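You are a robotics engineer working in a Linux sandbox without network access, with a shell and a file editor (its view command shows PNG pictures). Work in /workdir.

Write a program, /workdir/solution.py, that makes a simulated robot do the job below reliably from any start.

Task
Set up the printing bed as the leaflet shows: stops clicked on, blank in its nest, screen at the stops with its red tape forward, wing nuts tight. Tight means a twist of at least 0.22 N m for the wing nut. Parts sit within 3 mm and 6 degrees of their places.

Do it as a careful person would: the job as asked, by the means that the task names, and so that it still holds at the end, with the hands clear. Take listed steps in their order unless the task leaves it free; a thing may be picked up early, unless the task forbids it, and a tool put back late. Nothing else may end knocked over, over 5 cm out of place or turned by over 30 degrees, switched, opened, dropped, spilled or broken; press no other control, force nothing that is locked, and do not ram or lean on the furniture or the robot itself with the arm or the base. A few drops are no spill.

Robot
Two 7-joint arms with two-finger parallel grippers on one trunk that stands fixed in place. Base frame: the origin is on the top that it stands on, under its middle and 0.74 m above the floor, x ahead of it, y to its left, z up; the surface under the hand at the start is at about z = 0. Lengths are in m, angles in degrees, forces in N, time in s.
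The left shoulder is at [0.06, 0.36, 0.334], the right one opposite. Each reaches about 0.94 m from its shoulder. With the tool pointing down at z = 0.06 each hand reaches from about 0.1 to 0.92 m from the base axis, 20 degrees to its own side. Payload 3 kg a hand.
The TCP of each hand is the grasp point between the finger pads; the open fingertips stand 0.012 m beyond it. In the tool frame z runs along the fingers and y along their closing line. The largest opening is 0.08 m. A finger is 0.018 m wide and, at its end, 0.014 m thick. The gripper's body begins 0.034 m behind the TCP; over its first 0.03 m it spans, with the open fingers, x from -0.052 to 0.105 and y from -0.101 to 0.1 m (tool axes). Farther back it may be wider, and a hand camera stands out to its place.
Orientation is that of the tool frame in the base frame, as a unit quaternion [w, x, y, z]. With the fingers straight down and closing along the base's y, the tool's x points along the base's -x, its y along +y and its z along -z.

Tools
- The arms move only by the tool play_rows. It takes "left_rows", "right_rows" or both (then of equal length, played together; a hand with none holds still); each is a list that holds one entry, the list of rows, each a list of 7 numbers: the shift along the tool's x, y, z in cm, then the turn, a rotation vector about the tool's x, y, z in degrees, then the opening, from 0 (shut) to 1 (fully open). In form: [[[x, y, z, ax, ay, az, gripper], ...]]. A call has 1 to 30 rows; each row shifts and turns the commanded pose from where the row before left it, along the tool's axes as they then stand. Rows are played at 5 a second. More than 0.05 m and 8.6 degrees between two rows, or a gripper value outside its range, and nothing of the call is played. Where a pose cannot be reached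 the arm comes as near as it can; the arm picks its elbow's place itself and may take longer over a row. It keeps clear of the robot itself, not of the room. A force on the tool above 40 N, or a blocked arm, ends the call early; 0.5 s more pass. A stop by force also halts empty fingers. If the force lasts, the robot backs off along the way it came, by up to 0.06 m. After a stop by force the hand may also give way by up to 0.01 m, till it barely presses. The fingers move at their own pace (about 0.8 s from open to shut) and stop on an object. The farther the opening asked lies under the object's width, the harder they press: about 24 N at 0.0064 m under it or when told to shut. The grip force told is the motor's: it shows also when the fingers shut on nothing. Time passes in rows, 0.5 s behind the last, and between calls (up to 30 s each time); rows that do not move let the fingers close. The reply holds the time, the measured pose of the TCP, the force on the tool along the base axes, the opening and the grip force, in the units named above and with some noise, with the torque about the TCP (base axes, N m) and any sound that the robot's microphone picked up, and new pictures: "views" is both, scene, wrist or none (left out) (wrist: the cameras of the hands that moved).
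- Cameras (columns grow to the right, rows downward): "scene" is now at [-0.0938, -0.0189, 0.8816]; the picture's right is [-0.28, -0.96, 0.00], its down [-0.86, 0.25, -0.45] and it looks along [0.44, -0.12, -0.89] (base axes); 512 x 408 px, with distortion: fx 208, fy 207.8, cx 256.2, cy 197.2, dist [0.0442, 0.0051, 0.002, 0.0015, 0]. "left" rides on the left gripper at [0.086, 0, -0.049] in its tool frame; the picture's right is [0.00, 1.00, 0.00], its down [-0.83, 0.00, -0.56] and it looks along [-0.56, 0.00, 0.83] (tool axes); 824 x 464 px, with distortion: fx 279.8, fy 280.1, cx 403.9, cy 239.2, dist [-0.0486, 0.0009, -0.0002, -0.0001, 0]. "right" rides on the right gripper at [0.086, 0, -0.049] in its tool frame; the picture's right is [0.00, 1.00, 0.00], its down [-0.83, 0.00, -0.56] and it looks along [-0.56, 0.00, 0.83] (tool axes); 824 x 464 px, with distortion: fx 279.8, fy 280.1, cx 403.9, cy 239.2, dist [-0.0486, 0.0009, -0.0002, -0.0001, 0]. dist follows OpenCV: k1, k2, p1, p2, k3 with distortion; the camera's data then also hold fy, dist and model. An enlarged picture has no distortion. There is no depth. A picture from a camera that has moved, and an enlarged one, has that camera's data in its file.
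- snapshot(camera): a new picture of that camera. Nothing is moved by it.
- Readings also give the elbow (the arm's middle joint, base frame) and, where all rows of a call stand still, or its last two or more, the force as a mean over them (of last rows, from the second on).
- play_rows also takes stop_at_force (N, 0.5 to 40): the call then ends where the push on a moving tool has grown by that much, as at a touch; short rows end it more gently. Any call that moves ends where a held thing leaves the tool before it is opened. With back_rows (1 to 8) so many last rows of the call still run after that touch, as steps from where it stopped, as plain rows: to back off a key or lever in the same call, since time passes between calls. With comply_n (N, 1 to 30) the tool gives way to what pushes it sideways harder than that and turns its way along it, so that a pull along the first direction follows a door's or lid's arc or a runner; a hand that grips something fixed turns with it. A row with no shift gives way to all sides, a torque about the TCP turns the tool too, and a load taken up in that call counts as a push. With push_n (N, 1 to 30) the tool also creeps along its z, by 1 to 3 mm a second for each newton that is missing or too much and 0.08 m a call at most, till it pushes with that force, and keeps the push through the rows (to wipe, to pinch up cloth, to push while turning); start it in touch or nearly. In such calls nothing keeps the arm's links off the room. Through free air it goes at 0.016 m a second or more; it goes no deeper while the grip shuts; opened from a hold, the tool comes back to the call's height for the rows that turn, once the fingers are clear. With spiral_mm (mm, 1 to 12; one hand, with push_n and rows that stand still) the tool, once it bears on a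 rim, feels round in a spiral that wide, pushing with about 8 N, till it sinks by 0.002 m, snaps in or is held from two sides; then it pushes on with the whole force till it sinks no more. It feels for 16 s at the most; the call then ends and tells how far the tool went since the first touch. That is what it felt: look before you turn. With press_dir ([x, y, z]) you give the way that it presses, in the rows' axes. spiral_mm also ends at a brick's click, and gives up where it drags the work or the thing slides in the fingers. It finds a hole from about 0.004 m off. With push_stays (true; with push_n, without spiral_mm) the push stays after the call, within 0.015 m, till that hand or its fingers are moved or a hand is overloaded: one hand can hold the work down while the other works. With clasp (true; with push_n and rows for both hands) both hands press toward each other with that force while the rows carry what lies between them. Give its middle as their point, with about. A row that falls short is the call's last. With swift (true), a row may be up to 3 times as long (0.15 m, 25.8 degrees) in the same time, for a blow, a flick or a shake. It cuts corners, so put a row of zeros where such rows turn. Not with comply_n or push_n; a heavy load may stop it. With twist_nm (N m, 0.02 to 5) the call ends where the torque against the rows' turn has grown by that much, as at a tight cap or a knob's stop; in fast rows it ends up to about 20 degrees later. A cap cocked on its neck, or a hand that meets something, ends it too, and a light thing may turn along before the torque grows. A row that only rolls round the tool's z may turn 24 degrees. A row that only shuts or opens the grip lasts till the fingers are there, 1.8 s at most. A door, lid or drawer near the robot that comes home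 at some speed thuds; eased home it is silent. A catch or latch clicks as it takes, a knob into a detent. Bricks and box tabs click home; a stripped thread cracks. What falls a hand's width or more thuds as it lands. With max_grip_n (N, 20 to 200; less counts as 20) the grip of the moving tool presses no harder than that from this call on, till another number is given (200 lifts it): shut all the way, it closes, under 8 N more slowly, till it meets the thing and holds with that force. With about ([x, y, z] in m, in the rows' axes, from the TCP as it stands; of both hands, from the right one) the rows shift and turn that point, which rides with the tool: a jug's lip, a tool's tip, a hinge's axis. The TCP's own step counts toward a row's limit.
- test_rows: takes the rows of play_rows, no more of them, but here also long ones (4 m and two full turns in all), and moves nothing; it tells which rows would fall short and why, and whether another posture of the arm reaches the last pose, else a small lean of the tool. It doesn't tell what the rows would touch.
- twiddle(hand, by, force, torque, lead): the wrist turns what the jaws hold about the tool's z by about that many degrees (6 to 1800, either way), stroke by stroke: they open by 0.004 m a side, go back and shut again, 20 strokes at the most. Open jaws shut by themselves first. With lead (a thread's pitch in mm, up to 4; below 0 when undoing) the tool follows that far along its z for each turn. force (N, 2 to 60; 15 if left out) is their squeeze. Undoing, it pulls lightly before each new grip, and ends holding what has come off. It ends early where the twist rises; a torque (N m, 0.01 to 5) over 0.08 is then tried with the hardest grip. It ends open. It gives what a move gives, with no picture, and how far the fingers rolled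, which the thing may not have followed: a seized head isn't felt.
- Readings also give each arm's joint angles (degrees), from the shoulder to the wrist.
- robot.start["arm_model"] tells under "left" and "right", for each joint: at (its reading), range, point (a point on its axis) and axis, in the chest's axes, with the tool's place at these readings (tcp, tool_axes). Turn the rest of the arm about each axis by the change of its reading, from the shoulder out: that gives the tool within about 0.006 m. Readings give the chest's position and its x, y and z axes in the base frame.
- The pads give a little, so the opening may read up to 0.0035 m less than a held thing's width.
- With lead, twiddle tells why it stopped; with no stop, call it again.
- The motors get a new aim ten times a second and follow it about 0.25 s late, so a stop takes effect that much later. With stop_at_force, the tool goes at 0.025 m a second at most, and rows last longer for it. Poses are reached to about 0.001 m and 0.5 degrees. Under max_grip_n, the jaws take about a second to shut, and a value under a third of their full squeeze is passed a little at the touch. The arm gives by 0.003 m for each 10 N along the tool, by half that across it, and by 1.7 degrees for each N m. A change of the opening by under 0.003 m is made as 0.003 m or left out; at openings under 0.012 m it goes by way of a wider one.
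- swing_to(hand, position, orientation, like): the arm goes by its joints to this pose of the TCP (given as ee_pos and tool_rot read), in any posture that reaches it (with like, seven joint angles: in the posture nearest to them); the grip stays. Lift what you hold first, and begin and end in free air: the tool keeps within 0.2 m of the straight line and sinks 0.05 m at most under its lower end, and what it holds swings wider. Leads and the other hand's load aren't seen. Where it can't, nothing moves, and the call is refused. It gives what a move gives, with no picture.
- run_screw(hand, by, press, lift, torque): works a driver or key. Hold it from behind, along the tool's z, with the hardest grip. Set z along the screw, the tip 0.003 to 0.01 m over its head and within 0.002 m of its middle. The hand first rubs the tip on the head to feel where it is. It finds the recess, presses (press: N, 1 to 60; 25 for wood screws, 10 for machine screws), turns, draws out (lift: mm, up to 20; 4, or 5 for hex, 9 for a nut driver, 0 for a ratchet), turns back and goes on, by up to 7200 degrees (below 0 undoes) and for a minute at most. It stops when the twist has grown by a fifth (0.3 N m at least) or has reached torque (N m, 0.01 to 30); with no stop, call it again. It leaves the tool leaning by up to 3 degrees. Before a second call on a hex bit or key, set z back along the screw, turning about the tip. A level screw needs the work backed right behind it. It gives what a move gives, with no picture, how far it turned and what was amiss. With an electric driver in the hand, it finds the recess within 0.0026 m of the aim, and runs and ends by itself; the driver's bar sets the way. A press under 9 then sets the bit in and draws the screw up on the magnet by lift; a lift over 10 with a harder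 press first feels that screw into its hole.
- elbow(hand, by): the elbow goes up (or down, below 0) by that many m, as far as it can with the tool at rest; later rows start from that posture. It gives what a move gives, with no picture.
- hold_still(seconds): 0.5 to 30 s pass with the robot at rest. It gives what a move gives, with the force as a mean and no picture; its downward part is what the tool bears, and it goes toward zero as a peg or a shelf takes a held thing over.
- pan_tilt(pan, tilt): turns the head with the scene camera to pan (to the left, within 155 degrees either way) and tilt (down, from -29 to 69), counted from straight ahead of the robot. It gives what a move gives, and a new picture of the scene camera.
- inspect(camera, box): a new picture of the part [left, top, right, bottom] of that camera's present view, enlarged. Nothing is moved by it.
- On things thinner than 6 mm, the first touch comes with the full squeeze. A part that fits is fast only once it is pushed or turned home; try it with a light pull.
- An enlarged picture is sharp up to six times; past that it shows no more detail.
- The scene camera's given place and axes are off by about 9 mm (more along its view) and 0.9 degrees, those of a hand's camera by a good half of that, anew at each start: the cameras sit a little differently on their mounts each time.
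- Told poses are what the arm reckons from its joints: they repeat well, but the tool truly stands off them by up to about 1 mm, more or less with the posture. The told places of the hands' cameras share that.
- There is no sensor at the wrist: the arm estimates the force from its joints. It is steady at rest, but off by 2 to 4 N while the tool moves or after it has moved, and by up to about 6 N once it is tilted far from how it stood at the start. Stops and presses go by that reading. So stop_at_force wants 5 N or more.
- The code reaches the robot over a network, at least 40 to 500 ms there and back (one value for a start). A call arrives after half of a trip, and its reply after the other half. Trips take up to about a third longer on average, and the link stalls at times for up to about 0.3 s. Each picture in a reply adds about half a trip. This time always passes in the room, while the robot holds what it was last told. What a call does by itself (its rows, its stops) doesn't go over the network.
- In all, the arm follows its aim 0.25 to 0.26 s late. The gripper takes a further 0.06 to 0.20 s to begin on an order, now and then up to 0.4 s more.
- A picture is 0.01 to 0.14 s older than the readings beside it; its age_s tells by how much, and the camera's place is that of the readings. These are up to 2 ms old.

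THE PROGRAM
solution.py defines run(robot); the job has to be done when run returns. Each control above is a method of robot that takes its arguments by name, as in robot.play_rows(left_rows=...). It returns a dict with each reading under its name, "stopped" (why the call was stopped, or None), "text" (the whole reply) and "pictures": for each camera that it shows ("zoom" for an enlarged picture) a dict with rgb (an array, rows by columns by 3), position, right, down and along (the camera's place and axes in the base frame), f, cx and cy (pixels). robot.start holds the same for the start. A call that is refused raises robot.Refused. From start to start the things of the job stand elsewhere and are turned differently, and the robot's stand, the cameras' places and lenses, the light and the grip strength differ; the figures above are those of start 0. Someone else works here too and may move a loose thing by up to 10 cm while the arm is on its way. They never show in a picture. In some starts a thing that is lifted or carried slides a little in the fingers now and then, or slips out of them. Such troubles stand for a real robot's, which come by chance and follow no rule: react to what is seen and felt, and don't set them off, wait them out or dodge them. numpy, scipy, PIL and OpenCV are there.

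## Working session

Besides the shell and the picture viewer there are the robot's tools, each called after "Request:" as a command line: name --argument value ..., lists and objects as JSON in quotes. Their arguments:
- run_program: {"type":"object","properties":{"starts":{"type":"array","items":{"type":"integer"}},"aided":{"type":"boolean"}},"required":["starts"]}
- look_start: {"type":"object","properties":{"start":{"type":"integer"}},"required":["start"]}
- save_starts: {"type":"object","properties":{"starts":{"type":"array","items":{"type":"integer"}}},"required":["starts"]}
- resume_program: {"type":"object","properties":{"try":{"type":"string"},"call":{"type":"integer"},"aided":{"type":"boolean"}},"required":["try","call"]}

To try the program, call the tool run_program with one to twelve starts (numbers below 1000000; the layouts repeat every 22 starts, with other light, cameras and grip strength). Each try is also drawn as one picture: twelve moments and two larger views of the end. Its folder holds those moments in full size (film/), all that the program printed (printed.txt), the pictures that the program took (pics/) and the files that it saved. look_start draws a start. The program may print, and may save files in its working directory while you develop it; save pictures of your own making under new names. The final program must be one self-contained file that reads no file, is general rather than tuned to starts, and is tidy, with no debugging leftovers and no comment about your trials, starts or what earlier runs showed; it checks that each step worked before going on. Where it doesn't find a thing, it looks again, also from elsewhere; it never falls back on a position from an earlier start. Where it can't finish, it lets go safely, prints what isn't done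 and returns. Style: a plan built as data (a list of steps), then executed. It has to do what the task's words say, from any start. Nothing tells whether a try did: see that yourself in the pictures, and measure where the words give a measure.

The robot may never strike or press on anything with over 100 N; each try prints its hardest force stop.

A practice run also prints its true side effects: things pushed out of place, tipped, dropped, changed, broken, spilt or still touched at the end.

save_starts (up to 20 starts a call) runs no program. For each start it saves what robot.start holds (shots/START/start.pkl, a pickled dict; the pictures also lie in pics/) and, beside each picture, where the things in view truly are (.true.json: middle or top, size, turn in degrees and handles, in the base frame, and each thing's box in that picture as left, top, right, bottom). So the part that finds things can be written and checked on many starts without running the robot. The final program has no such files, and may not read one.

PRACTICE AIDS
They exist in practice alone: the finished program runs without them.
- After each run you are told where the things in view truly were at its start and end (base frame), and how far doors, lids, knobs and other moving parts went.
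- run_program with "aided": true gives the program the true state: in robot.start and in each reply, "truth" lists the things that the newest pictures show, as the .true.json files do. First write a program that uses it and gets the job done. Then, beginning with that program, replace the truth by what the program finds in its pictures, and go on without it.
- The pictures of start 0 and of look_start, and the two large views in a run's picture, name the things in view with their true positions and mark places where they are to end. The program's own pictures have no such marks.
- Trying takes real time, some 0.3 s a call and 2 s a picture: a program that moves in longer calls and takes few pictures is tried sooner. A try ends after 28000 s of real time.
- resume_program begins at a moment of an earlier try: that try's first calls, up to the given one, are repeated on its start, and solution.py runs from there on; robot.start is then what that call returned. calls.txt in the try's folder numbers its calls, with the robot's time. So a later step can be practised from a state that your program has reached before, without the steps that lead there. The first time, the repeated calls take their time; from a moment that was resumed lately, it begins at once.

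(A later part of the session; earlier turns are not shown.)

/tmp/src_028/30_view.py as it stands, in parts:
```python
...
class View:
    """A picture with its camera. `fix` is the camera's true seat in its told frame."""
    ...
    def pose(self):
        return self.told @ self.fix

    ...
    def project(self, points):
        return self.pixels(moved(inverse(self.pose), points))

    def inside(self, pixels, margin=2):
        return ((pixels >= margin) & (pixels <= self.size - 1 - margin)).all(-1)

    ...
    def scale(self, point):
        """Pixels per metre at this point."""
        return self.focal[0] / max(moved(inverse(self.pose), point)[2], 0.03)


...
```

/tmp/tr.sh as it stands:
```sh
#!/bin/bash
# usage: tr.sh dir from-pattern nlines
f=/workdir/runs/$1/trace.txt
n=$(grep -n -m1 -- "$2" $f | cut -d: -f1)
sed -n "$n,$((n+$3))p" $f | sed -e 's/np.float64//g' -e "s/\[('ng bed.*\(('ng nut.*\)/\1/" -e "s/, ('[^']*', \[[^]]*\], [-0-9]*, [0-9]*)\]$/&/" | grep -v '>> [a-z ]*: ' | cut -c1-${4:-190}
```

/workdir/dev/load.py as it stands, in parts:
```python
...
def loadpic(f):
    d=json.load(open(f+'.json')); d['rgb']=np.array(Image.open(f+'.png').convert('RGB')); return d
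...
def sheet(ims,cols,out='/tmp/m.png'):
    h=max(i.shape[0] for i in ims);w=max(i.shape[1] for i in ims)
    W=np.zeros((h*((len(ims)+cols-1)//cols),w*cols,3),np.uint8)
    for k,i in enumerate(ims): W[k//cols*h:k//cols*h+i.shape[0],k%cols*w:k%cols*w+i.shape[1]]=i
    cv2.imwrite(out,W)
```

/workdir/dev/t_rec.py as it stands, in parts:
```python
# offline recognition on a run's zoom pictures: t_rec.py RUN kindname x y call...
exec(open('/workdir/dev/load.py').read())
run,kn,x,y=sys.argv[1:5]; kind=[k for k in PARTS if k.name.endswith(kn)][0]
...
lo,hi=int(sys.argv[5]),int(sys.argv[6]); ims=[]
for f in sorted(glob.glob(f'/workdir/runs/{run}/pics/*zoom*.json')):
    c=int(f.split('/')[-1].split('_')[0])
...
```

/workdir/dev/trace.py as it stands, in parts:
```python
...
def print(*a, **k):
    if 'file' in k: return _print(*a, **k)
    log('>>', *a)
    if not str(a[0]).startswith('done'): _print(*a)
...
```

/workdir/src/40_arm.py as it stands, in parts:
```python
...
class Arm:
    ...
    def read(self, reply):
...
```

```bash
cd /workdir; /tmp/tr.sh 030_start5 "PLACE second wing nut" 40 250; grep -h -B3 "the held thing left" runs/030_start{15,19}/trace.txt | cut -c1-170
```

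```text
[ 840.6 #602] PLACE second wing nut
[ 840.6 #603] REFUSED swing_to it found no way there; nothing moved
[ 840.6 #603]  swing left False (243.4,444.9,129.4 y75.9 p-1) [-44   4   2 141   0  35 -83] off plan 158.0
[ 844.8 #604]  swing left True (441.2,593.9,138.9 y-158.9 p-19) [  17    6  -54  151  -80    6 -120] off plan 3.0
[ 844.8 #605] REFUSED swing_to it found no way there; nothing moved
[ 844.8 #605]  swing left False (243.4,444.9,129.4 y75.9 p-1) [  17    6  -54  151  -80    6 -120] off plan 79.0
[ 844.8 #606] REFUSED swing_to it found no way there; nothing moved
[ 844.8 #606]  swing left False (376.6,491.2,120.7 y135.2 p-4) [  17    6  -54  151  -80    6 -120] off plan 39.0
[ 846.7 #607]  swing left True (420.1,540.1,128.3 y168.1 p-12) [  34    6  -71  154  -98   -2 -131] off plan 1.0
[ 848.1 #608]  swing left True (376.6,491.2,120.7 y135.2 p-4) [  50    8  -86  155 -122  -10 -136] off plan 3.0
[ 850.3 #609]  swing left True (243.4,444.9,129.4 y75.9 p-1) [  82   11 -116  162 -157  -26 -160] off plan 3.0
[ 851.7 #612]   held q0.56 w13.9 [ 0.79  0.03 -0.15] [-1.01  0.33  4.61] tilt -0.6
[ 851.7 #613]   bed q0.52 b0.97 (322.9,507.4,-0.2 y164.8) [-1.37 -2.06 -0.23] [ 0.22 -0.46 -0.67]
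[ 854.6 #616]   held q0.72 w13.9 [-0.59 -0.18  0.37] [0.57 0.33 1.98] tilt -0.3
[ 854.6 #616]   bed q0.50 b0.95 (323.4,507.2,-0.2 y164.8) [-0.53  0.11 -0.25] [ 0.01 -0.51 -0.03]
[ 857.3 #619]   held q0.68 w13.9 [-0.32 -0.03  0.2 ] [ 0.2  -0.07  0.17] tilt -0.4
[ 857.3 #619]   bed q0.50 b0.93 (323.5,507.0,-0.1 y164.8) [-0.09  0.12 -0.05] [ 0.05 -0.51 -0.03]
[ 866.8 #627]   lower True [-0.13  0.66 -1.37] [-0.16 -0.14  0.4 ] F [-5.4 -2.4  6.9] [  30   12  -68  163 -142  -17 -173]
[ 875.0 #631]  swing left True (595.3,604.9,334.9 y-112.9 p-55) [ 50  -4 -67 130 -81  45 -74] off plan 2.0
[ 877.8 #632]  swing left True (380.0,359.8,600.0 y-0.0 p-20) [ -3 -23   2 100   0 123  -1] off plan 0.0
[ 877.8 #632] >> END real 1561
[ 174.9 #109]   shut 16.3 (410.5,107.0,19.5 y-119.6 p0) F [ 0.7 -0.2  0.9]
[ 176.7 #111]   held q0.94 w16.3 [-0.58 -0.78  0.52] [ 0.27 -0.44 -0.01] tilt -0.2
[ 176.7 #111] PLACE first front stop
[ 178.8 #112]   stopped swing_to stopped (left hand): the held thing left the tool; the commanded pose is now the measured one
--
[ 354.1 #253]   located screen/0(446.9,-428.3,0.0 y67.5) q0.72 [('screen', [447, -428, 10], 67, 0)]
[ 356.2 #255]   located screen/0(446.7,-427.9,0.0 y67.5) q0.73 [('screen', [447, -428, 10], 67, 0)]
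[ 361.5 #258]   shut 17.9 (498.7,-448.5,18.1 y-112.1 p-30) F [ 0.6 -0.3 -0.2]
[ 363.5 #259]   stopped play_rows stopped in row 6 (right hand): the held thing left the tool; the commanded pose is now the measured one
--
[1153.1 #804]   recognise wing nut/4(374.4,-629.6,0.0 y133.9) q0.22
[1153.1 #804]   located wing nut/0(379.5,-635.0,0.0 y120.0) q0.49 [('ng nut', [360, -218, 68], -163, 0), ('ng nut', [379, -635, 11], -150, 0)]
[1167.7 #807]   shut 35.3 (379.0,-635.5,17.8 y120.0 p0) F [-0.8 -2.2 -0.4]
[1169.2 #808]   stopped play_rows stopped in row 4 (right hand): the held thing left the tool; the commanded pose is now the measured one
--
[1342.5 #904]   recognise wing nut/1(382.2,-639.8,0.0 y-59.9) q0.22
[1342.5 #904]   located wing nut/0(380.7,-637.3,0.0 y120.2) q0.54 [('ng nut', [360, -218, 68], -163, 0), ('ng nut', [381, -637, 11], -150, 0)]
[1357.3 #907]   shut 35.3 (380.8,-637.9,18.1 y-59.9 p0) F [-1.6 -1.2  0.6]
[1358.9 #908]   stopped play_rows stopped in row 5 (right hand): the held thing left the tool; the commanded pose is now the measured one
--
[1434.6 #946]   recognise wing nut/1(382.3,-640.8,0.0 y-59.5) q0.23
[1434.6 #946]   located wing nut/0(380.8,-638.2,0.0 y120.3) q0.54 [('ng nut', [360, -218, 68], -163, 0), ('ng nut', [381, -638, 11], -150, 0)]
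[1452.4 #949]   shut 35.3 (381.3,-638.2,17.6 y-59.5 p0) F [ 1.  -1.5 -0.2]
[1454.4 #950]   stopped play_rows stopped in row 6 (right hand): the held thing left the tool; the commanded pose is now the measured one
--
[ 411.8 #318]   located strap/0(534.6,126.2,0.0 y77.0) q0.81 [(' strap', [535, 126, 5], 77, 0), (' strap', [453, 24, 5], -101, 0)]
[ 413.8 #320]   located strap/0(534.5,126.3,0.0 y77.0) q0.72 [(' strap', [535, 126, 5], 77, 0), (' strap', [453, 24, 5], -101, 0)]
[ 418.4 #323]   shut 23.2 (534.3,126.3,13.9 y-13.4 p-0) F [-0.6  1.   1. ]
[ 420.2 #324]   stopped play_rows stopped in row 5 (left hand): the held thing left the tool; the commanded pose is now the measured one
--
[ 604.7 #480]   shut 34.9 (359.2,-337.8,14.6 y-130.1 p-15) F [-0.6 -0.3  3.1]
[ 606.7 #482]   held q0.57 w34.9 [ 0.55  0.62 -0.39] [-0.47 -0.37 -0.44] tilt -0.5
[ 606.7 #482] PUT DOWN
[ 613.3 #483]   stopped swing_to stopped (left hand): the held thing left the tool; the commanded pose is now the measured one
--
[ 646.7 #498]   shut 34.0 (465.8,127.1,15.4 y127.9 p-38) F [4.1 0.6 2.4]
[ 648.4 #500]   held q0.18 w34.0 [0. 0. 0.] [0. 0. 0.] tilt -0.2
[ 648.4 #500] PUT DOWN
[ 655.6 #501]   stopped swing_to stopped (right hand): the held thing left the tool; the commanded pose is now the measured one
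--
[ 991.5 #656]   held q0.67 w34.0 [ 0.89  0.61 -0.01] [-0.31  0.   -0.53] tilt 0.4
[ 991.5 #656] PUT DOWN
[ 998.2 #657]  swing left True (437.5,39.3,158.6 y-150.0 p27) [  11   14   23  129   24   53 -133] off plan 1.0
[1001.5 #661]   stopped play_rows stopped in row 4 (left hand): the held thing left the tool; the commanded pose is now the measured one
--
[1389.7 #934]   shut 34.0 (470.0,-462.5,15.1 y34.8 p-37) F [3.2 1.8 1. ]
[1391.6 #936]   held q0.28 w34.0 [0. 0. 0.] [-0.  0. -0.] tilt 0.6
[1391.6 #936] PUT DOWN
[1399.1 #937]   stopped swing_to stopped (right hand): the held thing left the tool; the commanded pose is now the measured one
```

```bash
cd /workdir; /tmp/tr.sh 030_start15 "done: first wing nut" 400 210 | grep -v "recognise\|swing" | cut -c1-200 | head -70; ls runs/030_start15 | grep -n "pick\|trouble\|held" | tail -40 | tr '\n' ' '
```

```text
[ 875.0 #654]  ways wing nut/1(239.3,-391.5,0.0 y-104.2) q0.67 59 {'rshunt': (14.5), 'lshunt': (13.7)}
[ 875.0 #654] TAKE left wing nut/1(239.3,-391.5,0.0 y-104.2) q0.67 shunt tool (239.8,-389.6,13.5 y165.8 p0)
[ 883.9 #661]    left hand out of reach, approached as far as the arm can: row 2 (row 2: the arm would meet the other arm; short by 0.009 m and 0.0 degrees)
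[ 883.9 #661] TROUBLE the left hand was held up ('ng nut', [235, -393, 8], -15, 90)]
[ 883.9 #661]  ways wing nut/1(239.3,-391.5,0.0 y-104.2) q0.67 59 {'rshunt': (14.5), 'lshunt': (14.8)}
[ 883.9 #661] TAKE right wing nut/1(239.3,-391.5,0.0 y-104.2) q0.67 shunt tool (241.8,-390.1,16.3 y-14.2 p-45)
[ 883.9 #661]  route via [ 50  20  -9  87  -4  72 -21]
[ 896.7 #667]   located wing nut/1(235.2,-392.7,0.0 y-104.2) q0.52 [('ng nut', [360, -218, 68], -163, 0), ('ng nut', [235, -393, 8], -15, 90)]
[ 905.0 #669]   located wing nut/1(235.1,-392.7,0.0 y-105.0) q0.70 [('ng nut', [360, -218, 68], -163, 0), ('ng nut', [235, -393, 8], -15, 90)]
[ 915.9 #673]   shut 14.4 (238.1,-391.3,16.2 y-15.2 p-45) F [ 2.3 -3.  10.7]
[ 918.0 #675]   held q0.81 w11.8 [-2.08 -1.93  3.53] [ 3.84 -2.17  2.69] tilt -1.9
[ 918.0 #675] PUT DOWN
[ 928.4 #681]   held q0.83 w11.8 [ 0.28 -0.01  0.15] [ 0.08 -0.13 -0.04] tilt -2.0
[ 939.2 #689]  put wing nut/1(461.4,-498.1,0.0 y-58.9) q0.00 [('ng nut', [360, -218, 68], -163, 0), ('ng nut', [459, -498, 7], 30, 90)]
[ 939.2 #689]  ways wing nut/1(461.4,-498.1,0.0 y-58.9) q0.00 59 {'rright': (4.8), 'rshunt': (11.6)}
[ 939.2 #689] TAKE right wing nut/1(461.4,-498.1,0.0 y-58.9) q0.00 right tool (462.9,-500.4,16.5 y-58.9 p-38)
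[ 945.5 #693] TROUBLE the wing nut lies otherwise than it seemed ('ng nut', [459, -498, 7], 30, 90)]
[ 945.5 #693]  ways wing nut/3(459.1,-497.9,0.0 y-59.9) q0.51 59 {'rright': (4.7), 'rshunt': (11.7)}
[ 945.5 #693] TAKE right wing nut/3(459.1,-497.9,0.0 y-59.9) q0.51 right tool (460.5,-500.3,16.5 y-59.9 p-38)
[ 956.3 #697]   located wing nut/3(459.0,-497.7,0.0 y-59.8) q0.57 [('ng nut', [360, -218, 68], -163, 0), ('ng nut', [459, -498, 7], 30, 90)]
[ 959.8 #699]   located wing nut/3(459.0,-497.8,0.0 y-58.9) q0.61 [('ng nut', [360, -218, 68], -163, 0), ('ng nut', [459, -498, 7], 30, 90)]
[ 966.4 #703]   shut 34.2 (460.7,-500.3,15.5 y-59.2 p-38) F [ 0.7 -1.9  4.1]
[ 968.4 #705]   held q0.71 w34.2 [ 0.85 -0.37  0.11] [0.21 0.04 0.94] tilt -0.0
[ 968.4 #705] PUT DOWN
[ 980.8 #711]   held q0.73 w34.2 [-0.15 -0.1   0.09] [-0.41  0.14 -0.24] tilt 0.1
[ 991.8 #720]  put wing nut/0(421.7,-579.3,0.0 y134.0) q0.00 [('ng nut', [360, -218, 68], -163, 0), ('ng nut', [421, -580, 11], -132, 0)]
[ 991.8 #720]  ways wing nut/0(421.7,-579.3,0.0 y134.0) q0.00 12 {'rshunt': (14.9)}
[ 991.8 #720] TAKE right wing nut/0(421.7,-579.3,0.0 y134.0) q0.00 shunt tool (421.7,-579.3,18.0 y134.0 p0)
[ 995.8 #724]   located wing nut/0(421.8,-579.9,0.0 y138.4) q0.51 [('ng nut', [360, -218, 68], -163, 0), ('ng nut', [421, -580, 11], -132, 0)]
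[1006.5 #726]   located wing nut/0(421.9,-579.8,0.0 y138.1) q0.52 [('ng nut', [360, -218, 68], -163, 0), ('ng nut', [421, -580, 11], -132, 0)]
[1023.8 #729]   shut 35.3 (420.8,-579.7,17.8 y138.2 p-0) F [ 1.9 -2.3  1.4]
[1025.8 #731]   held q0.56 w35.3 [ 0.82  0.12 -1.09] [-0.9   0.21  0.37] tilt 0.3
[1025.8 #731] PUT DOWN
[1033.3 #737]   held q0.53 w35.3 [-0.4  -0.04  0.32] [-0.39 -0.46  0.16] tilt -0.1
[1045.3 #746]  put wing nut/0(379.8,-636.3,0.0 y119.4) q0.00 [('ng nut', [360, -218, 68], -163, 0), ('ng nut', [379, -636, 11], -150, 0)]
[1045.3 #746]  ways wing nut/0(379.8,-636.3,0.0 y119.4) q0.00 12 {'rshunt': (18.8)}
[1045.3 #746] TAKE right wing nut/0(379.8,-636.3,0.0 y119.4) q0.00 shunt tool (379.8,-636.3,18.0 y119.4 p0)
[1048.6 #750]   located wing nut/0(379.7,-635.6,0.0 y120.2) q0.53 [('ng nut', [360, -218, 68], -163, 0), ('ng nut', [379, -636, 11], -150, 0)]
[1057.9 #752]   located wing nut/0(379.7,-635.8,0.0 y120.3) q0.51 [('ng nut', [360, -218, 68], -163, 0), ('ng nut', [379, -636, 11], -150, 0)]
[1073.4 #755]   shut 35.3 (379.2,-635.0,18.1 y120.2 p-0) F [ 0.6 -1.8  0.1]
[1075.2 #757]   held q0.60 w35.3 [ 0.33 -0.24 -0.43] [-0.1   0.14  1.05] tilt 0.1
[1075.2 #757] PUT DOWN
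[1082.3 #763]   held q0.54 w35.3 [ 0.02  0.01 -0.01] [ 0.05  0.06 -0.04] tilt 0.1
[1093.1 #772]  put wing nut/0(380.0,-636.2,0.0 y119.1) q0.00 [('ng nut', [360, -218, 68], -163, 0), ('ng nut', [379, -636, 11], -151, 0)]
[1093.1 #772]  ways wing nut/0(380.0,-636.2,0.0 y119.1) q0.00 12 {'rshunt': (22.8)}
[1093.1 #772] TAKE right wing nut/0(380.0,-636.2,0.0 y119.1) q0.00 shunt tool (380.0,-636.2,18.0 y119.1 p0)
[1096.3 #776]   located wing nut/0(379.2,-636.6,0.0 y119.6) q0.53 [('ng nut', [360, -218, 68], -163, 0), ('ng nut', [379, -636, 11], -151, 0)]
[1105.7 #778]   located wing nut/0(379.5,-636.5,0.0 y119.5) q0.50 [('ng nut', [360, -218, 68], -163, 0), ('ng nut', [379, -636, 11], -151, 0)]
[1120.5 #781]   shut 35.3 (379.7,-636.8,17.4 y119.6 p0) F [ 0.9 -1.4  1.3]
[1122.2 #783]   held q0.57 w35.3 [ 0.95 -0.38 -0.73] [0.37 0.57 0.29] tilt 0.8
[1122.2 #783] PUT DOWN
[1129.4 #789]   held q0.56 w35.3 [ 0.24 -0.02 -0.14] [-0.17  0.05 -0.28] tilt 0.8
[1140.2 #798]  put wing nut/0(380.0,-636.1,0.0 y119.9) q0.00 [('ng nut', [360, -218, 68], -163, 0), ('ng nut', [379, -635, 11], -150, 0)]
[1140.2 #798]  ways wing nut/0(380.0,-636.1,0.0 y119.9) q0.00 12 {'rshunt': (26.8)}
[1140.2 #798] TAKE right wing nut/0(380.0,-636.1,0.0 y119.9) q0.00 shunt tool (380.0,-636.1,18.0 y119.9 p0)
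[1143.7 #802]   located wing nut/0(379.2,-635.5,0.0 y120.0) q0.52 [('ng nut', [360, -218, 68], -163, 0), ('ng nut', [379, -635, 11], -150, 0)]
[1153.1 #804]   located wing nut/0(379.5,-635.0,0.0 y120.0) q0.49 [('ng nut', [360, -218, 68], -163, 0), ('ng nut', [379, -635, 11], -150, 0)]
[1167.7 #807]   shut 35.3 (379.0,-635.5,17.8 y120.0 p0) F [-0.8 -2.2 -0.4]
[1169.2 #808]   stopped play_rows stopped in row 4 (right hand): the held thing left the tool; the commanded pose is now the measured one
[1169.2 #808] TROUBLE the right hand has lost its hold ('ng nut', [379, -634, 11], -150, 0)]
[1190.7 #822] RETRIEVED False wing nut/0(379.7,-633.7,0.0 y120.0) q0.64 [('ng nut', [360, -218, 68], -163, 0), ('ng nut', [379, -634, 11], -150, 0)]
[1190.7 #822]  ways wing nut/0(379.7,-633.7,0.0 y120.0) q0.64 12 {'rshunt': (26.9)}
[1190.7 #822] TAKE right wing nut/0(379.7,-633.7,0.0 y120.0) q0.64 shunt tool (379.7,-633.7,18.0 y-60.0 p0)
[1197.1 #826]   located wing nut/0(378.5,-634.9,0.0 y120.4) q0.55 [('ng nut', [360, -218, 68], -163, 0), ('ng nut', [379, -634, 11], -150, 0)]
[1201.1 #828]   located wing nut/0(378.3,-635.0,0.0 y120.3) q0.53 [('ng nut', [360, -218, 68], -163, 0), ('ng nut', [379, -634, 11], -150, 0)]
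[1217.3 #831]   shut 35.3 (377.4,-635.3,18.4 y-59.8 p-0) F [-0.4 -0.5 -1. ]
[1219.3 #833]   held q0.51 w35.3 [ 0.81 -0.97 -0.24] [0.76 0.11 0.53] tilt -0.3
[1219.3 #833] PUT DOWN
[1226.7 #839]   held q0.55 w35.3 [ 1.36 -0.25 -0.9 ] [-0.64  0.68  0.5 ] tilt 0.4
[1236.5 #847]  put wing nut/0(380.0,-636.2,0.0 y119.1) q0.00 [('ng nut', [360, -218, 68], -163, 0), ('ng nut', [381, -638, 11], -151, 0)]
29:o026_held.jpg 32:o029_pick.jpg 33:o030_trouble.jpg 36:o033_pick.jpg 37:o034_held.jpg 40:o037_pick.jpg 41:o038_held.jpg 44:o041_pick.jpg 45:o042_held.jpg 46:o043_held.jpg 48:o045_trouble.jpg 50:o047_pick.jpg 51:o048_held.jpg 52:o049_held.jpg 54:o051_trouble.jpg 56:o053_pick.jpg 58:o055_pick.jpg 59:o056_held.jpg 60:o057_trouble.jpg 63:o060_pick.jpg 64:o061_held.jpg 67:o064_trouble.jpg 69:o066_pick.jpg 74:o071_pick.jpg 79:o076_pick.jpg 84:o081_pick.jpg 89:o086_pick.jpg 90:o087_trouble.jpg 101:o098_pick.jpg 106:o103_pick.jpg 111:o108_pick.jpg 116:o113_pick.jpg 117:o114_trouble.jpg 125:o122_pick.jpg 130:o127_pick.jpg 131:o128_trouble.jpg 142:o139_trouble.jpg 148:o145_pick.jpg 153:o150_pick.jpg 154:o151_held.jpg 
```

```bash
cd /workdir; grep -h "RETRIEVED" runs/030_start{15,19}/trace.txt | cut -c1-220; /tmp/tr.sh 030_start19 "TAKE left strap" 62 200 | grep -v "swing"
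```

```text
[ 190.0 #120] RETRIEVED False stop/0(434.6,223.8,0.0 y-0.0) q0.90 stop/0(510.9,224.2,0.0 y-0.0) q0.92 [('r stop', [396, -136, 31], 134, 0), ('r stop', [511, 223, 10], 144, 180), ('r stop', [434, 223, 10], -165, 0)]
[ 367.0 #263] RETRIEVED False screen/0(502.0,-466.0,0.0 y67.5) q0.82 [('screen', [502, -466, 10], 67, 0)]
[1190.7 #822] RETRIEVED False wing nut/0(379.7,-633.7,0.0 y120.0) q0.64 [('ng nut', [360, -218, 68], -163, 0), ('ng nut', [379, -634, 11], -150, 0)]
[1362.5 #914] RETRIEVED False wing nut/0(389.5,-633.3,0.0 y121.7) q0.55 [('ng nut', [360, -218, 68], -163, 0), ('ng nut', [390, -633, 11], -149, 0)]
[1457.9 #955] RETRIEVED False wing nut/0(584.5,-386.7,0.0 y50.7) q0.66 [('ng nut', [360, -218, 68], -163, 0), ('ng nut', [380, -641, 11], -175, 0)]
[ 423.5 #328] RETRIEVED False strap/0(453.1,25.2,0.0 y-100.4) q0.78 strap/0(497.9,134.8,0.0 y146.0) q0.68 [(' strap', [498, 134, 5], -34, 180), (' strap', [453, 24, 5], -101, 0)]
[ 616.8 #487] RETRIEVED False wing nut/1(268.4,-534.2,0.0 y62.7) q0.49 wing nut/3(469.5,126.9,0.0 y128.0) q0.44 [('ng nut', [470, 127, 7], -142, 90)]
[ 697.5 #515] RETRIEVED False wing nut/1(268.4,-534.2,0.0 y62.7) q0.49 wing nut/1(375.6,72.3,0.0 y105.5) q0.59 [('ng nut', [376, 73, 7], -163, 90), ('ng nut', [267, -530, 8], 154, 90)]
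[1006.5 #666] RETRIEVED False wing nut/1(268.4,-534.2,0.0 y62.7) q0.49 wing nut/2(384.1,2.5,0.0 y168.1) q0.60 [('ng nut', [383, 1, 7], 78, 90), ('ng nut', [267, -530, 8], 154, 90)]
[1483.2 #977] RETRIEVED False wing nut/4(457.6,-174.6,21.0 y-66.1) q0.59 [('ng nut', [458, -175, 28], 24, 121), ('ng nut', [280, -109, 68], -170, 0)]
[ 404.5 #313] TAKE left strap/0(533.8,126.8,0.0 y77.1) q0.73 fit tool (533.8,126.8,14.0 y-12.9 p0)
[ 411.8 #318]   recognise strap/0(534.6,126.2,0.0 y77.0) q0.81
[ 411.8 #318]   located strap/0(534.6,126.2,0.0 y77.0) q0.81 [(' strap', [535, 126, 5], 77, 0), (' strap', [453, 24, 5], -101, 0)]
[ 413.8 #320]   located strap/0(534.5,126.3,0.0 y77.0) q0.72 [(' strap', [535, 126, 5], 77, 0), (' strap', [453, 24, 5], -101, 0)]
[ 418.4 #323]   shut 23.2 (534.3,126.3,13.9 y-13.4 p-0) F [-0.6  1.   1. ]
[ 420.2 #324]   stopped play_rows stopped in row 5 (left hand): the held thing left the tool; the commanded pose is now the measured one
[ 420.2 #324] TROUBLE the left hand has lost its hold ('ng nut', [267, -530, 8], 154, 90)]
[ 423.5 #328]   recognise strap/0(497.9,134.8,0.0 y146.0) q0.68
[ 423.5 #328] RETRIEVED False strap/0(453.1,25.2,0.0 y-100.4) q0.78 strap/0(497.9,134.8,0.0 y146.0) q0.68 [(' strap', [498, 134, 5], -34, 180), (' strap', [453, 24, 5], -101, 0)]
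[ 423.5 #328]  ways strap/0(453.1,25.2,0.0 y-100.4) q0.78 18 {'rfit': (4.8), 'rshunt': (7.5), 'lfit': (3.2), 'lshunt': (7.1)}
[ 423.5 #328]  ways strap/0(497.9,134.8,0.0 y146.0) q0.68 18 {'rfit': (4.3), 'rshunt': (7.0), 'lfit': (2.5), 'lshunt': (7.0)}
[ 423.5 #328] TAKE left strap/0(497.9,134.8,0.0 y146.0) q0.68 fit tool (497.9,134.8,14.0 y56.0 p0)
[ 429.3 #332]   recognise strap/0(497.9,134.7,0.0 y146.0) q0.81
[ 429.3 #332]   located strap/0(497.9,134.7,0.0 y146.0) q0.81 [(' strap', [498, 134, 5], -34, 180), (' strap', [453, 24, 5], -101, 0)]
[ 431.2 #334]   located strap/0(497.6,134.7,0.0 y146.1) q0.84 [(' strap', [498, 134, 5], -34, 180), (' strap', [453, 24, 5], -101, 0)]
[ 435.8 #337]   shut 23.2 (497.7,134.4,13.4 y55.5 p-0) F [-0.9  0.   2. ]
[ 437.6 #339]   held q0.92 w23.2 [0.04 0.07 0.6 ] [-0.07 -0.06  0.14] tilt -0.2
[ 437.6 #339] PLACE first strap
[ 442.9 #343]   held q0.92 w23.2 [-0.01  0.    0.03] [ 0.11 -0.05  0.01] tilt -0.3
[ 442.9 #344]   bed q0.67 b0.88 (340.0,-190.1,0.1 y-0.7) [-0.24  0.9   0.15] [ 0.15 -0.04  0.01]
[ 445.4 #347]   held q0.87 w23.2 [-0.01  0.01 -0.02] [-0.22 -0.08 -0.05] tilt -0.3
[ 445.4 #347]   bed q0.54 b0.83 (340.5,-190.9,-0.1 y-0.9) [ 0.45 -0.77 -0.12] [ 0.65  0.17 -0.13]
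[ 447.8 #350]   held q0.88 w23.2 [-0.03  0.02  0.03] [ 0.08  0.06 -0.01] tilt -0.3
[ 447.8 #350]   bed q0.53 b0.85 (340.8,-191.3,-0.0 y-1.0) [ 0.32 -0.39 -0.04] [ 0.49  0.51 -0.17]
[ 464.4 #366]   lower True [ 0.13  0.05 -0.3 ] [ 0.1   0.19 -0.17] F [-0.5 -1.6 -0.5] [ 57  25   7 131  -7  25 -22]
[ 468.3 #371]   bed q0.48 b0.92 (340.3,-191.5,0.2 y-0.8) [-0.45 -0.26  0.24] [0.2  0.07 0.22]
[ 468.3 #371]   confirm q0.88 [ 0.18  0.42 -1.34] [-0.94  0.05 -0.69] [(' strap', [282, -112, 53], 179, 180), (' strap', [453, 24, 5], -101, 0)]
[ 468.3 #371]  ways strap/0(453.1,25.2,0.0 y-100.4) q0.78 18 {'rfit': (3.8), 'rshunt': (7.5), 'lfit': (3.1), 'lshunt': (7.1)}
[ 468.3 #371] TAKE left strap/0(453.1,25.2,0.0 y-100.4) q0.78 fit tool (454.9,24.9,15.9 y169.6 p-15)
[ 477.1 #376]   recognise strap/0(453.2,24.1,0.0 y-100.5) q0.80
[ 477.1 #376]   located strap/0(453.2,24.1,0.0 y-100.5) q0.81 [(' strap', [282, -112, 53], 179, 180), (' strap', [453, 24, 5], -101, 0)]
[ 479.1 #378]   located strap/0(453.2,24.0,0.0 y-100.6) q0.73 [(' strap', [282, -112, 53], 179, 180), (' strap', [453, 24, 5], -101, 0)]
[ 483.6 #381]   shut 23.1 (454.8,23.1,15.4 y169.3 p-15) F [0.6 0.6 1.4]
[ 485.5 #383]   held q0.89 w23.1 [-0.44  1.19  2.31] [0.31 1.26 0.26] tilt 0.9
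[ 485.5 #383] PLACE second strap
[ 491.3 #387]   held q0.90 w23.1 [-0.23  0.    0.27] [ 0.06 -0.36 -0.03] tilt 0.5
[ 491.3 #388]   bed q0.63 b0.86 (340.4,-190.6,-0.1 y-0.7) [ 0.08  0.88 -0.07] [0.11 0.09 0.05]
[ 493.7 #391]   held q0.90 w23.1 [-0.01  0.02  0.03] [-0.03 -0.05  0.06] tilt 0.5
[ 493.7 #391]   bed q0.56 b0.86 (340.6,-191.2,-0.2 y-0.7) [ 0.22 -0.58 -0.23] [ 0.41 -0.05  0.01]
[ 510.9 #408]   lower True [-0.44  0.31 -0.45] [ 0.12 -0.13 -0.09] F [0.4 5.6 1.1] [ 57  35  -1 109 -11  49 -26]
[ 514.5 #413]   bed q0.54 b0.92 (340.7,-190.2,0.2 y-0.7) [0.06 1.05 0.24] [ 0.06 -0.16  0.05]
[ 514.5 #413] TROUBLE the strap does not sit right ('ng nut', [356, -341, 8], 141, 90)]
[ 514.5 #413]   confirm q0.87 [-0.15 -1.69 -1.5 ] [-1.16  0.17 -0.31] [(' strap', [282, -112, 53], 179, 180), (' strap', [401, -114, 53], -1, 0)]
[ 514.5 #413]  ways strap/0(401.3,-114.6,46.5 y-1.0) q0.00 18 {'rfit': (2.2), 'rshunt': (7.4), 'lfit': (1.3), 'lshunt': (6.8)}
[ 514.5 #413] TAKE left strap/0(401.3,-114.6,46.5 y-1.0) q0.00 fit tool (401.3,-114.6,60.5 y-91.0 p0)
[ 521.4 #418]   recognise strap/0(401.4,-114.7,46.5 y-1.1) q0.73
[ 521.4 #418]   located strap/0(401.4,-114.7,46.5 y-1.1) q0.74 [(' strap', [282, -112, 53], 179, 180), (' strap', [401, -114, 53], -1, 0)]
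[ 523.6 #420]   located strap/0(401.1,-115.8,46.5 y-1.0) q0.79 [(' strap', [282, -112, 53], 179, 180), (' strap', [401, -114, 53], -1, 0)]
[ 528.4 #423]   shut 23.2 (400.8,-116.2,60.9 y-90.8 p0) F [0.9 0.1 0.9]
[ 542.9 #439]   held q0.92 w23.2 [ 1.16  0.08 -0.66] [-0.09  0.07  0.23] tilt 0.1
[ 542.9 #439] PLACE second strap
[ 545.8 #443]   held q0.90 w23.2 [-0.   -0.    0.02] [ 0.03  0.01 -0.01] tilt 0.1
[ 545.8 #444]   bed q0.69 b0.88 (340.3,-190.7,-0.3 y-0.7) [-0.41 -0.56 -0.27] [ 0.08  0.06 -0.01]
```

```bash
cd /workdir; /tmp/tr.sh 030_start15 "PLACE first front stop" 62 200 | grep -v "swing"; ls runs/030_start15 | head -45 | tr '\n' ' '; grep -h "heard" runs/030_*/trace.txt | grep -v "click heard" | sed 's/.*heard/heard/' | cut -c1-60 | sort | uniq -c
```

```text
[ 176.7 #111] PLACE first front stop
[ 178.8 #112]    heard: thud
[ 178.8 #112] TROUBLE the left hand has lost its hold ('ng nut', [235, -393, 8], -15, 90)]
[ 190.0 #120]   recognise stop/0(510.9,224.2,0.0 y-0.0) q0.92
[ 190.0 #120] RETRIEVED False stop/0(434.6,223.8,0.0 y-0.0) q0.90 stop/0(510.9,224.2,0.0 y-0.0) q0.92 [('r stop', [396, -136, 31], 134, 0), ('r stop', [511, 223, 10], 144, 180), ('r stop', [434, 223, 
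[ 190.0 #120]  ways stop/0(434.6,223.8,0.0 y-0.0) q0.90 72 {'rfit': (1.0), 'rshunt': (9.0), 'lfit': (1.6), 'lshunt': (9.2)}
[ 190.0 #120]  ways stop/0(510.9,224.2,0.0 y-0.0) q0.92 72 {'rfit': (1.1), 'rshunt': (9.0), 'lfit': (0.5), 'lshunt': (9.2)}
[ 190.0 #120] TAKE left stop/0(510.9,224.2,0.0 y-0.0) q0.92 fit tool (510.9,224.2,19.5 y-30.0 p0)
[ 201.1 #125]   recognise stop/0(510.6,222.6,0.0 y-0.0) q0.86
[ 201.1 #125]   located stop/0(510.6,222.6,0.0 y-0.0) q0.86 [('r stop', [396, -136, 31], 134, 0), ('r stop', [511, 223, 10], 144, 180), ('r stop', [434, 223, 10], -165, 0)]
[ 203.4 #127]   located stop/0(510.6,222.9,0.0 y-0.0) q0.86 [('r stop', [396, -136, 31], 134, 0), ('r stop', [511, 223, 10], 144, 180), ('r stop', [434, 223, 10], -165, 0)]
[ 208.2 #130]   shut 17.1 (510.6,223.5,20.0 y-29.9 p0) F [-0.6  0.9  1.4]
[ 210.0 #132]   held q0.84 w17.1 [ 0.27 -0.04  0.33] [ 0.44  0.02 -0.01] tilt 0.2
[ 210.0 #132] PLACE first front stop
[ 214.5 #136]   held q0.96 w17.1 [-0.04  0.02  0.03] [ 0.08 -0.04 -0.02] tilt 0.2
[ 214.5 #137]   bed q0.77 b0.97 (292.7,-146.4,-0.4 y-174.0) [ 0.07  0.45 -0.38] [ 0.05 -0.04 -0.13]
[ 218.0 #140]   held q0.95 w17.1 [ 0.02  0.01 -0.03] [-0.09  0.05 -0.01] tilt 0.2
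[ 218.0 #140]   bed q0.71 b0.93 (292.6,-146.4,-0.3 y-174.0) [ 0.14 -0.02 -0.27] [ 0.11 -0.06 -0.  ]
[ 228.4 #149]   lower True [ 0.56 -0.49  0.26] [-0.22 -0.11 -0.17] F [0.6 0.4 0.9] [ 52  26   4 134  -7  20   8]
[ 233.7 #153]   shut 0.0 (343.8,-65.7,64.6 y-53.6 p0) F [ 0.6  0.7 -1.4]
[ 240.6 #159]   stopped play_rows stopped in row 2 (left hand): the force on the tool passed its limit at 40 N (the readings are from after the stop); the commanded
[ 243.7 #162]   shut 0.0 (344.2,-65.4,64.3 y-53.7 p0) F [-0.7  0.1 -0.8]
[ 257.9 #176]   bed q0.67 b0.92 (293.0,-147.5,-1.0 y-174.4) [-0.26  1.07 -1.01] [ 0.33 -0.28 -0.45]
[ 257.9 #176]   confirm q0.90 [-1.27  0.53  1.4 ] [ 0.22 -0.35 -0.  ] [('r stop', [396, -136, 31], 134, 0), ('r stop', [345, -66, 31], 119, 180), ('r stop', [434, 223, 10], -165, 0)]
[ 257.9 #176]   click 
[ 257.9 #176]  ways stop/0(434.6,223.8,0.0 y-0.0) q0.90 72 {'rfit': (2.5), 'rshunt': (9.0), 'lfit': (1.6), 'lshunt': (9.1)}
[ 257.9 #176] TAKE left stop/0(434.6,223.8,0.0 y-0.0) q0.90 fit tool (434.6,223.8,19.5 y-30.0 p0)
[ 266.8 #181]   recognise stop/0(434.0,223.0,0.0 y-0.0) q0.87
[ 266.8 #181]   located stop/0(434.0,223.0,0.0 y-0.0) q0.88 [('r stop', [396, -136, 31], 134, 0), ('r stop', [345, -66, 31], 119, 180), ('r stop', [434, 223, 10], -165, 0)]
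[ 269.0 #183]   located stop/0(434.0,223.1,0.0 y-0.0) q0.85 [('r stop', [396, -136, 31], 134, 0), ('r stop', [345, -66, 31], 119, 180), ('r stop', [434, 223, 10], -165, 0)]
[ 273.8 #186]   shut 17.5 (434.0,222.3,19.3 y-29.9 p-0) F [0.1 0.9 0.7]
[ 275.8 #188]   held q0.92 w17.5 [-0.1  -1.06  0.16] [ 0.08  0.02 -0.09] tilt -0.1
[ 275.8 #188] PLACE second front stop
[ 280.8 #192]   held q0.93 w16.3 [-0.09 -0.06  0.25] [-0.15 -0.05  0.01] tilt -0.2
[ 280.8 #193]   bed q0.79 b0.97 (292.6,-144.8,-0.1 y-174.0) [ 0.1  -2.75 -0.1 ] [ 0.12 -0.15  0.39]
[ 283.5 #196]   held q0.95 w16.3 [-0.01 -0.01 -0.  ] [0.05 0.03 0.01] tilt -0.1
[ 283.5 #196]   bed q0.74 b0.95 (292.8,-145.1,-0.1 y-173.9) [-0.16  0.37 -0.08] [0.21 0.   0.1 ]
[ 292.9 #204]   lower True [-0.03 -0.16 -0.45] [-0.06 -0.25  0.01] F [-1.1  0.3  0. ] [ 64  22   4 142  -5  16 -41]
[ 298.0 #208]   shut 0.0 (226.1,-77.7,65.7 y-113.9 p-0) F [-1.1  1.3 -1.4]
[ 306.1 #215]    heard: snap
[ 307.4 #216]   click heard: snap
[ 307.4 #216]  ways blank/0(239.7,46.2,12.0 y124.1) q0.93 12 {'rfit': (5.3), 'rshunt': (6.9), 'lfit': (3.8), 'lshunt': (7.1)}
[ 307.4 #216] TAKE left blank/0(239.7,46.2,12.0 y124.1) q0.93 fit tool (239.7,46.2,25.0 y-55.9 p0)
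[ 314.1 #221]   recognise blank/0(238.3,46.9,12.1 y124.2) q0.90
[ 314.1 #221]   located blank/0(238.3,46.8,12.0 y124.2) q0.89 [(' blank', [239, 46, 15], -56, 0)]
[ 316.3 #223]   located blank/0(238.4,46.9,12.0 y124.2) q0.93 [(' blank', [239, 46, 15], -56, 0)]
[ 321.3 #226]   shut 54.0 (238.0,47.6,25.2 y-55.3 p-0) F [0.5 0.6 1.7]
[ 323.6 #228]   held q0.84 w54.0 [-0.14 -0.55  0.42] [ 0.06 -0.01 -0.07] tilt -0.1
[ 323.6 #228] PLACE blank
[ 328.7 #232]   held q0.91 w54.0 [-0.06  0.05  0.07] [-0.22  0.02 -0.03] tilt -0.1
calls.txt film film.png o001_rec93.jpg o002_rec95.jpg o003_rec85.jpg o004_rec93.jpg o005_rec90.jpg o006_rec91.jpg o007_rec67.jpg o008_rec69.jpg o009_rec64.jpg o010_rec92.jpg o011_pick.jpg o012_held.jpg o013_rec88.jpg o014_pick.jpg o015_trouble.jpg o016_rec92.jpg o017_rec86.jpg o018_pick.jpg o019_held.jpg o020_placed.jpg o021_rec87.jpg o022_pick.jpg o023_held.jpg o024_rec90.jpg o025_pick.jpg o026_held.jpg o027_placed.jpg o028_rec72.jpg o029_pick.jpg o030_trouble.jpg o031_rec82.jpg o032_rec78.jpg o033_pick.jpg o034_held.jpg o035_placed.jpg o036_rec81.jpg o037_pick.jpg o038_held.jpg o039_placed.jpg o040_rec70.jpg o041_pick.jpg o042_held.jpg      32 heard: snap
      3 heard: thud
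      1 heard: thud, thud
```

```bash
cd /workdir; python3 - <<'EOF'
exec(open('/workdir/dev/load.py').read())
run='030_start15'
fs=sorted(glob.glob(f'/workdir/runs/{run}/pics/*zoom*.json'))
ims=[]
for f in fs:
    c=int(f.split('/')[-1].split('_')[0])
    if not 130<c<260: continue
    p=loadpic(f[:-5]); v=View(p)
    for P in ([0.5106,0.223,0.012],[0.434,0.223,0.012]):
        u=v.project(np.array(P))
        if v.inside(u,60) and np.linalg.norm(v.pose[:3,3]-P)<0.3:
            im=np.clip(p['rgb']*1.2,0,255).astype(np.uint8)[...,::-1]; im=cv2.copyMakeBorder(im,200,200,200,200,cv2.BORDER_CONSTANT)
            x,y=u.astype(int)+200; r=int(v.scale(np.array(P))*0.02); im=cv2.resize(im[y-r:y+r,x-r:x+r],(300,300),interpolation=cv2.INTER_CUBIC).copy(); cv2.putText(im,f'{c} {P[0]}',(3,18),0,0.6,(255,255,255)); ims.append(im)
print(len(ims)); sheet(ims[:10],5)
EOF
```

```text
4
```

View /tmp/m.png

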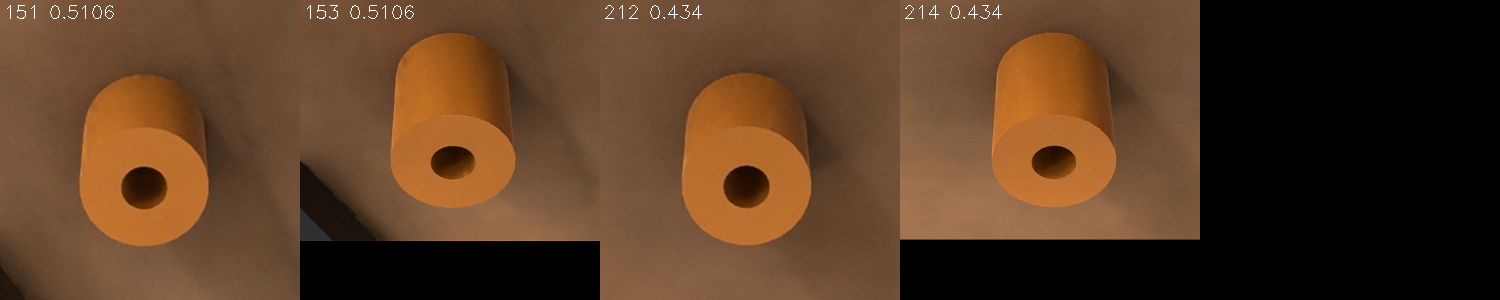

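```bash
cd /workdir; python3 - <<'EOF'
exec(open('/workdir/dev/load.py').read())
run='030_start19'
fs=sorted(glob.glob(f'/workdir/runs/{run}/pics/*zoom*.json'))
ims=[]
for f in fs:
    c=int(f.split('/')[-1].split('_')[0])
    if not 330<c<470: continue
    p=loadpic(f[:-5]); v=View(p)
    for P in ([0.5345,0.1263,0.006],[0.4977,0.1347,0.006]):
        u=v.project(np.array(P))
        if v.inside(u,120) and np.linalg.norm(v.pose[:3,3]-P)<0.3:
            im=np.clip(p['rgb']*2.2,0,255).astype(np.uint8)[...,::-1]; im=cv2.copyMakeBorder(im,400,400,400,400,cv2.BORDER_CONSTANT)
            x,y=u.astype(int)+400; r=int(v.scale(np.array(P))*0.04); im=cv2.resize(im[y-r:y+r,x-r:x+r],(400,400),interpolation=cv2.INTER_CUBIC).copy(); cv2.putText(im,f'{c} {P[0]}',(3,18),0,0.6,(255,255,255)); ims.append(im)
print(len(ims)); sheet(ims[:8],4)
EOF
```

```text
5
```

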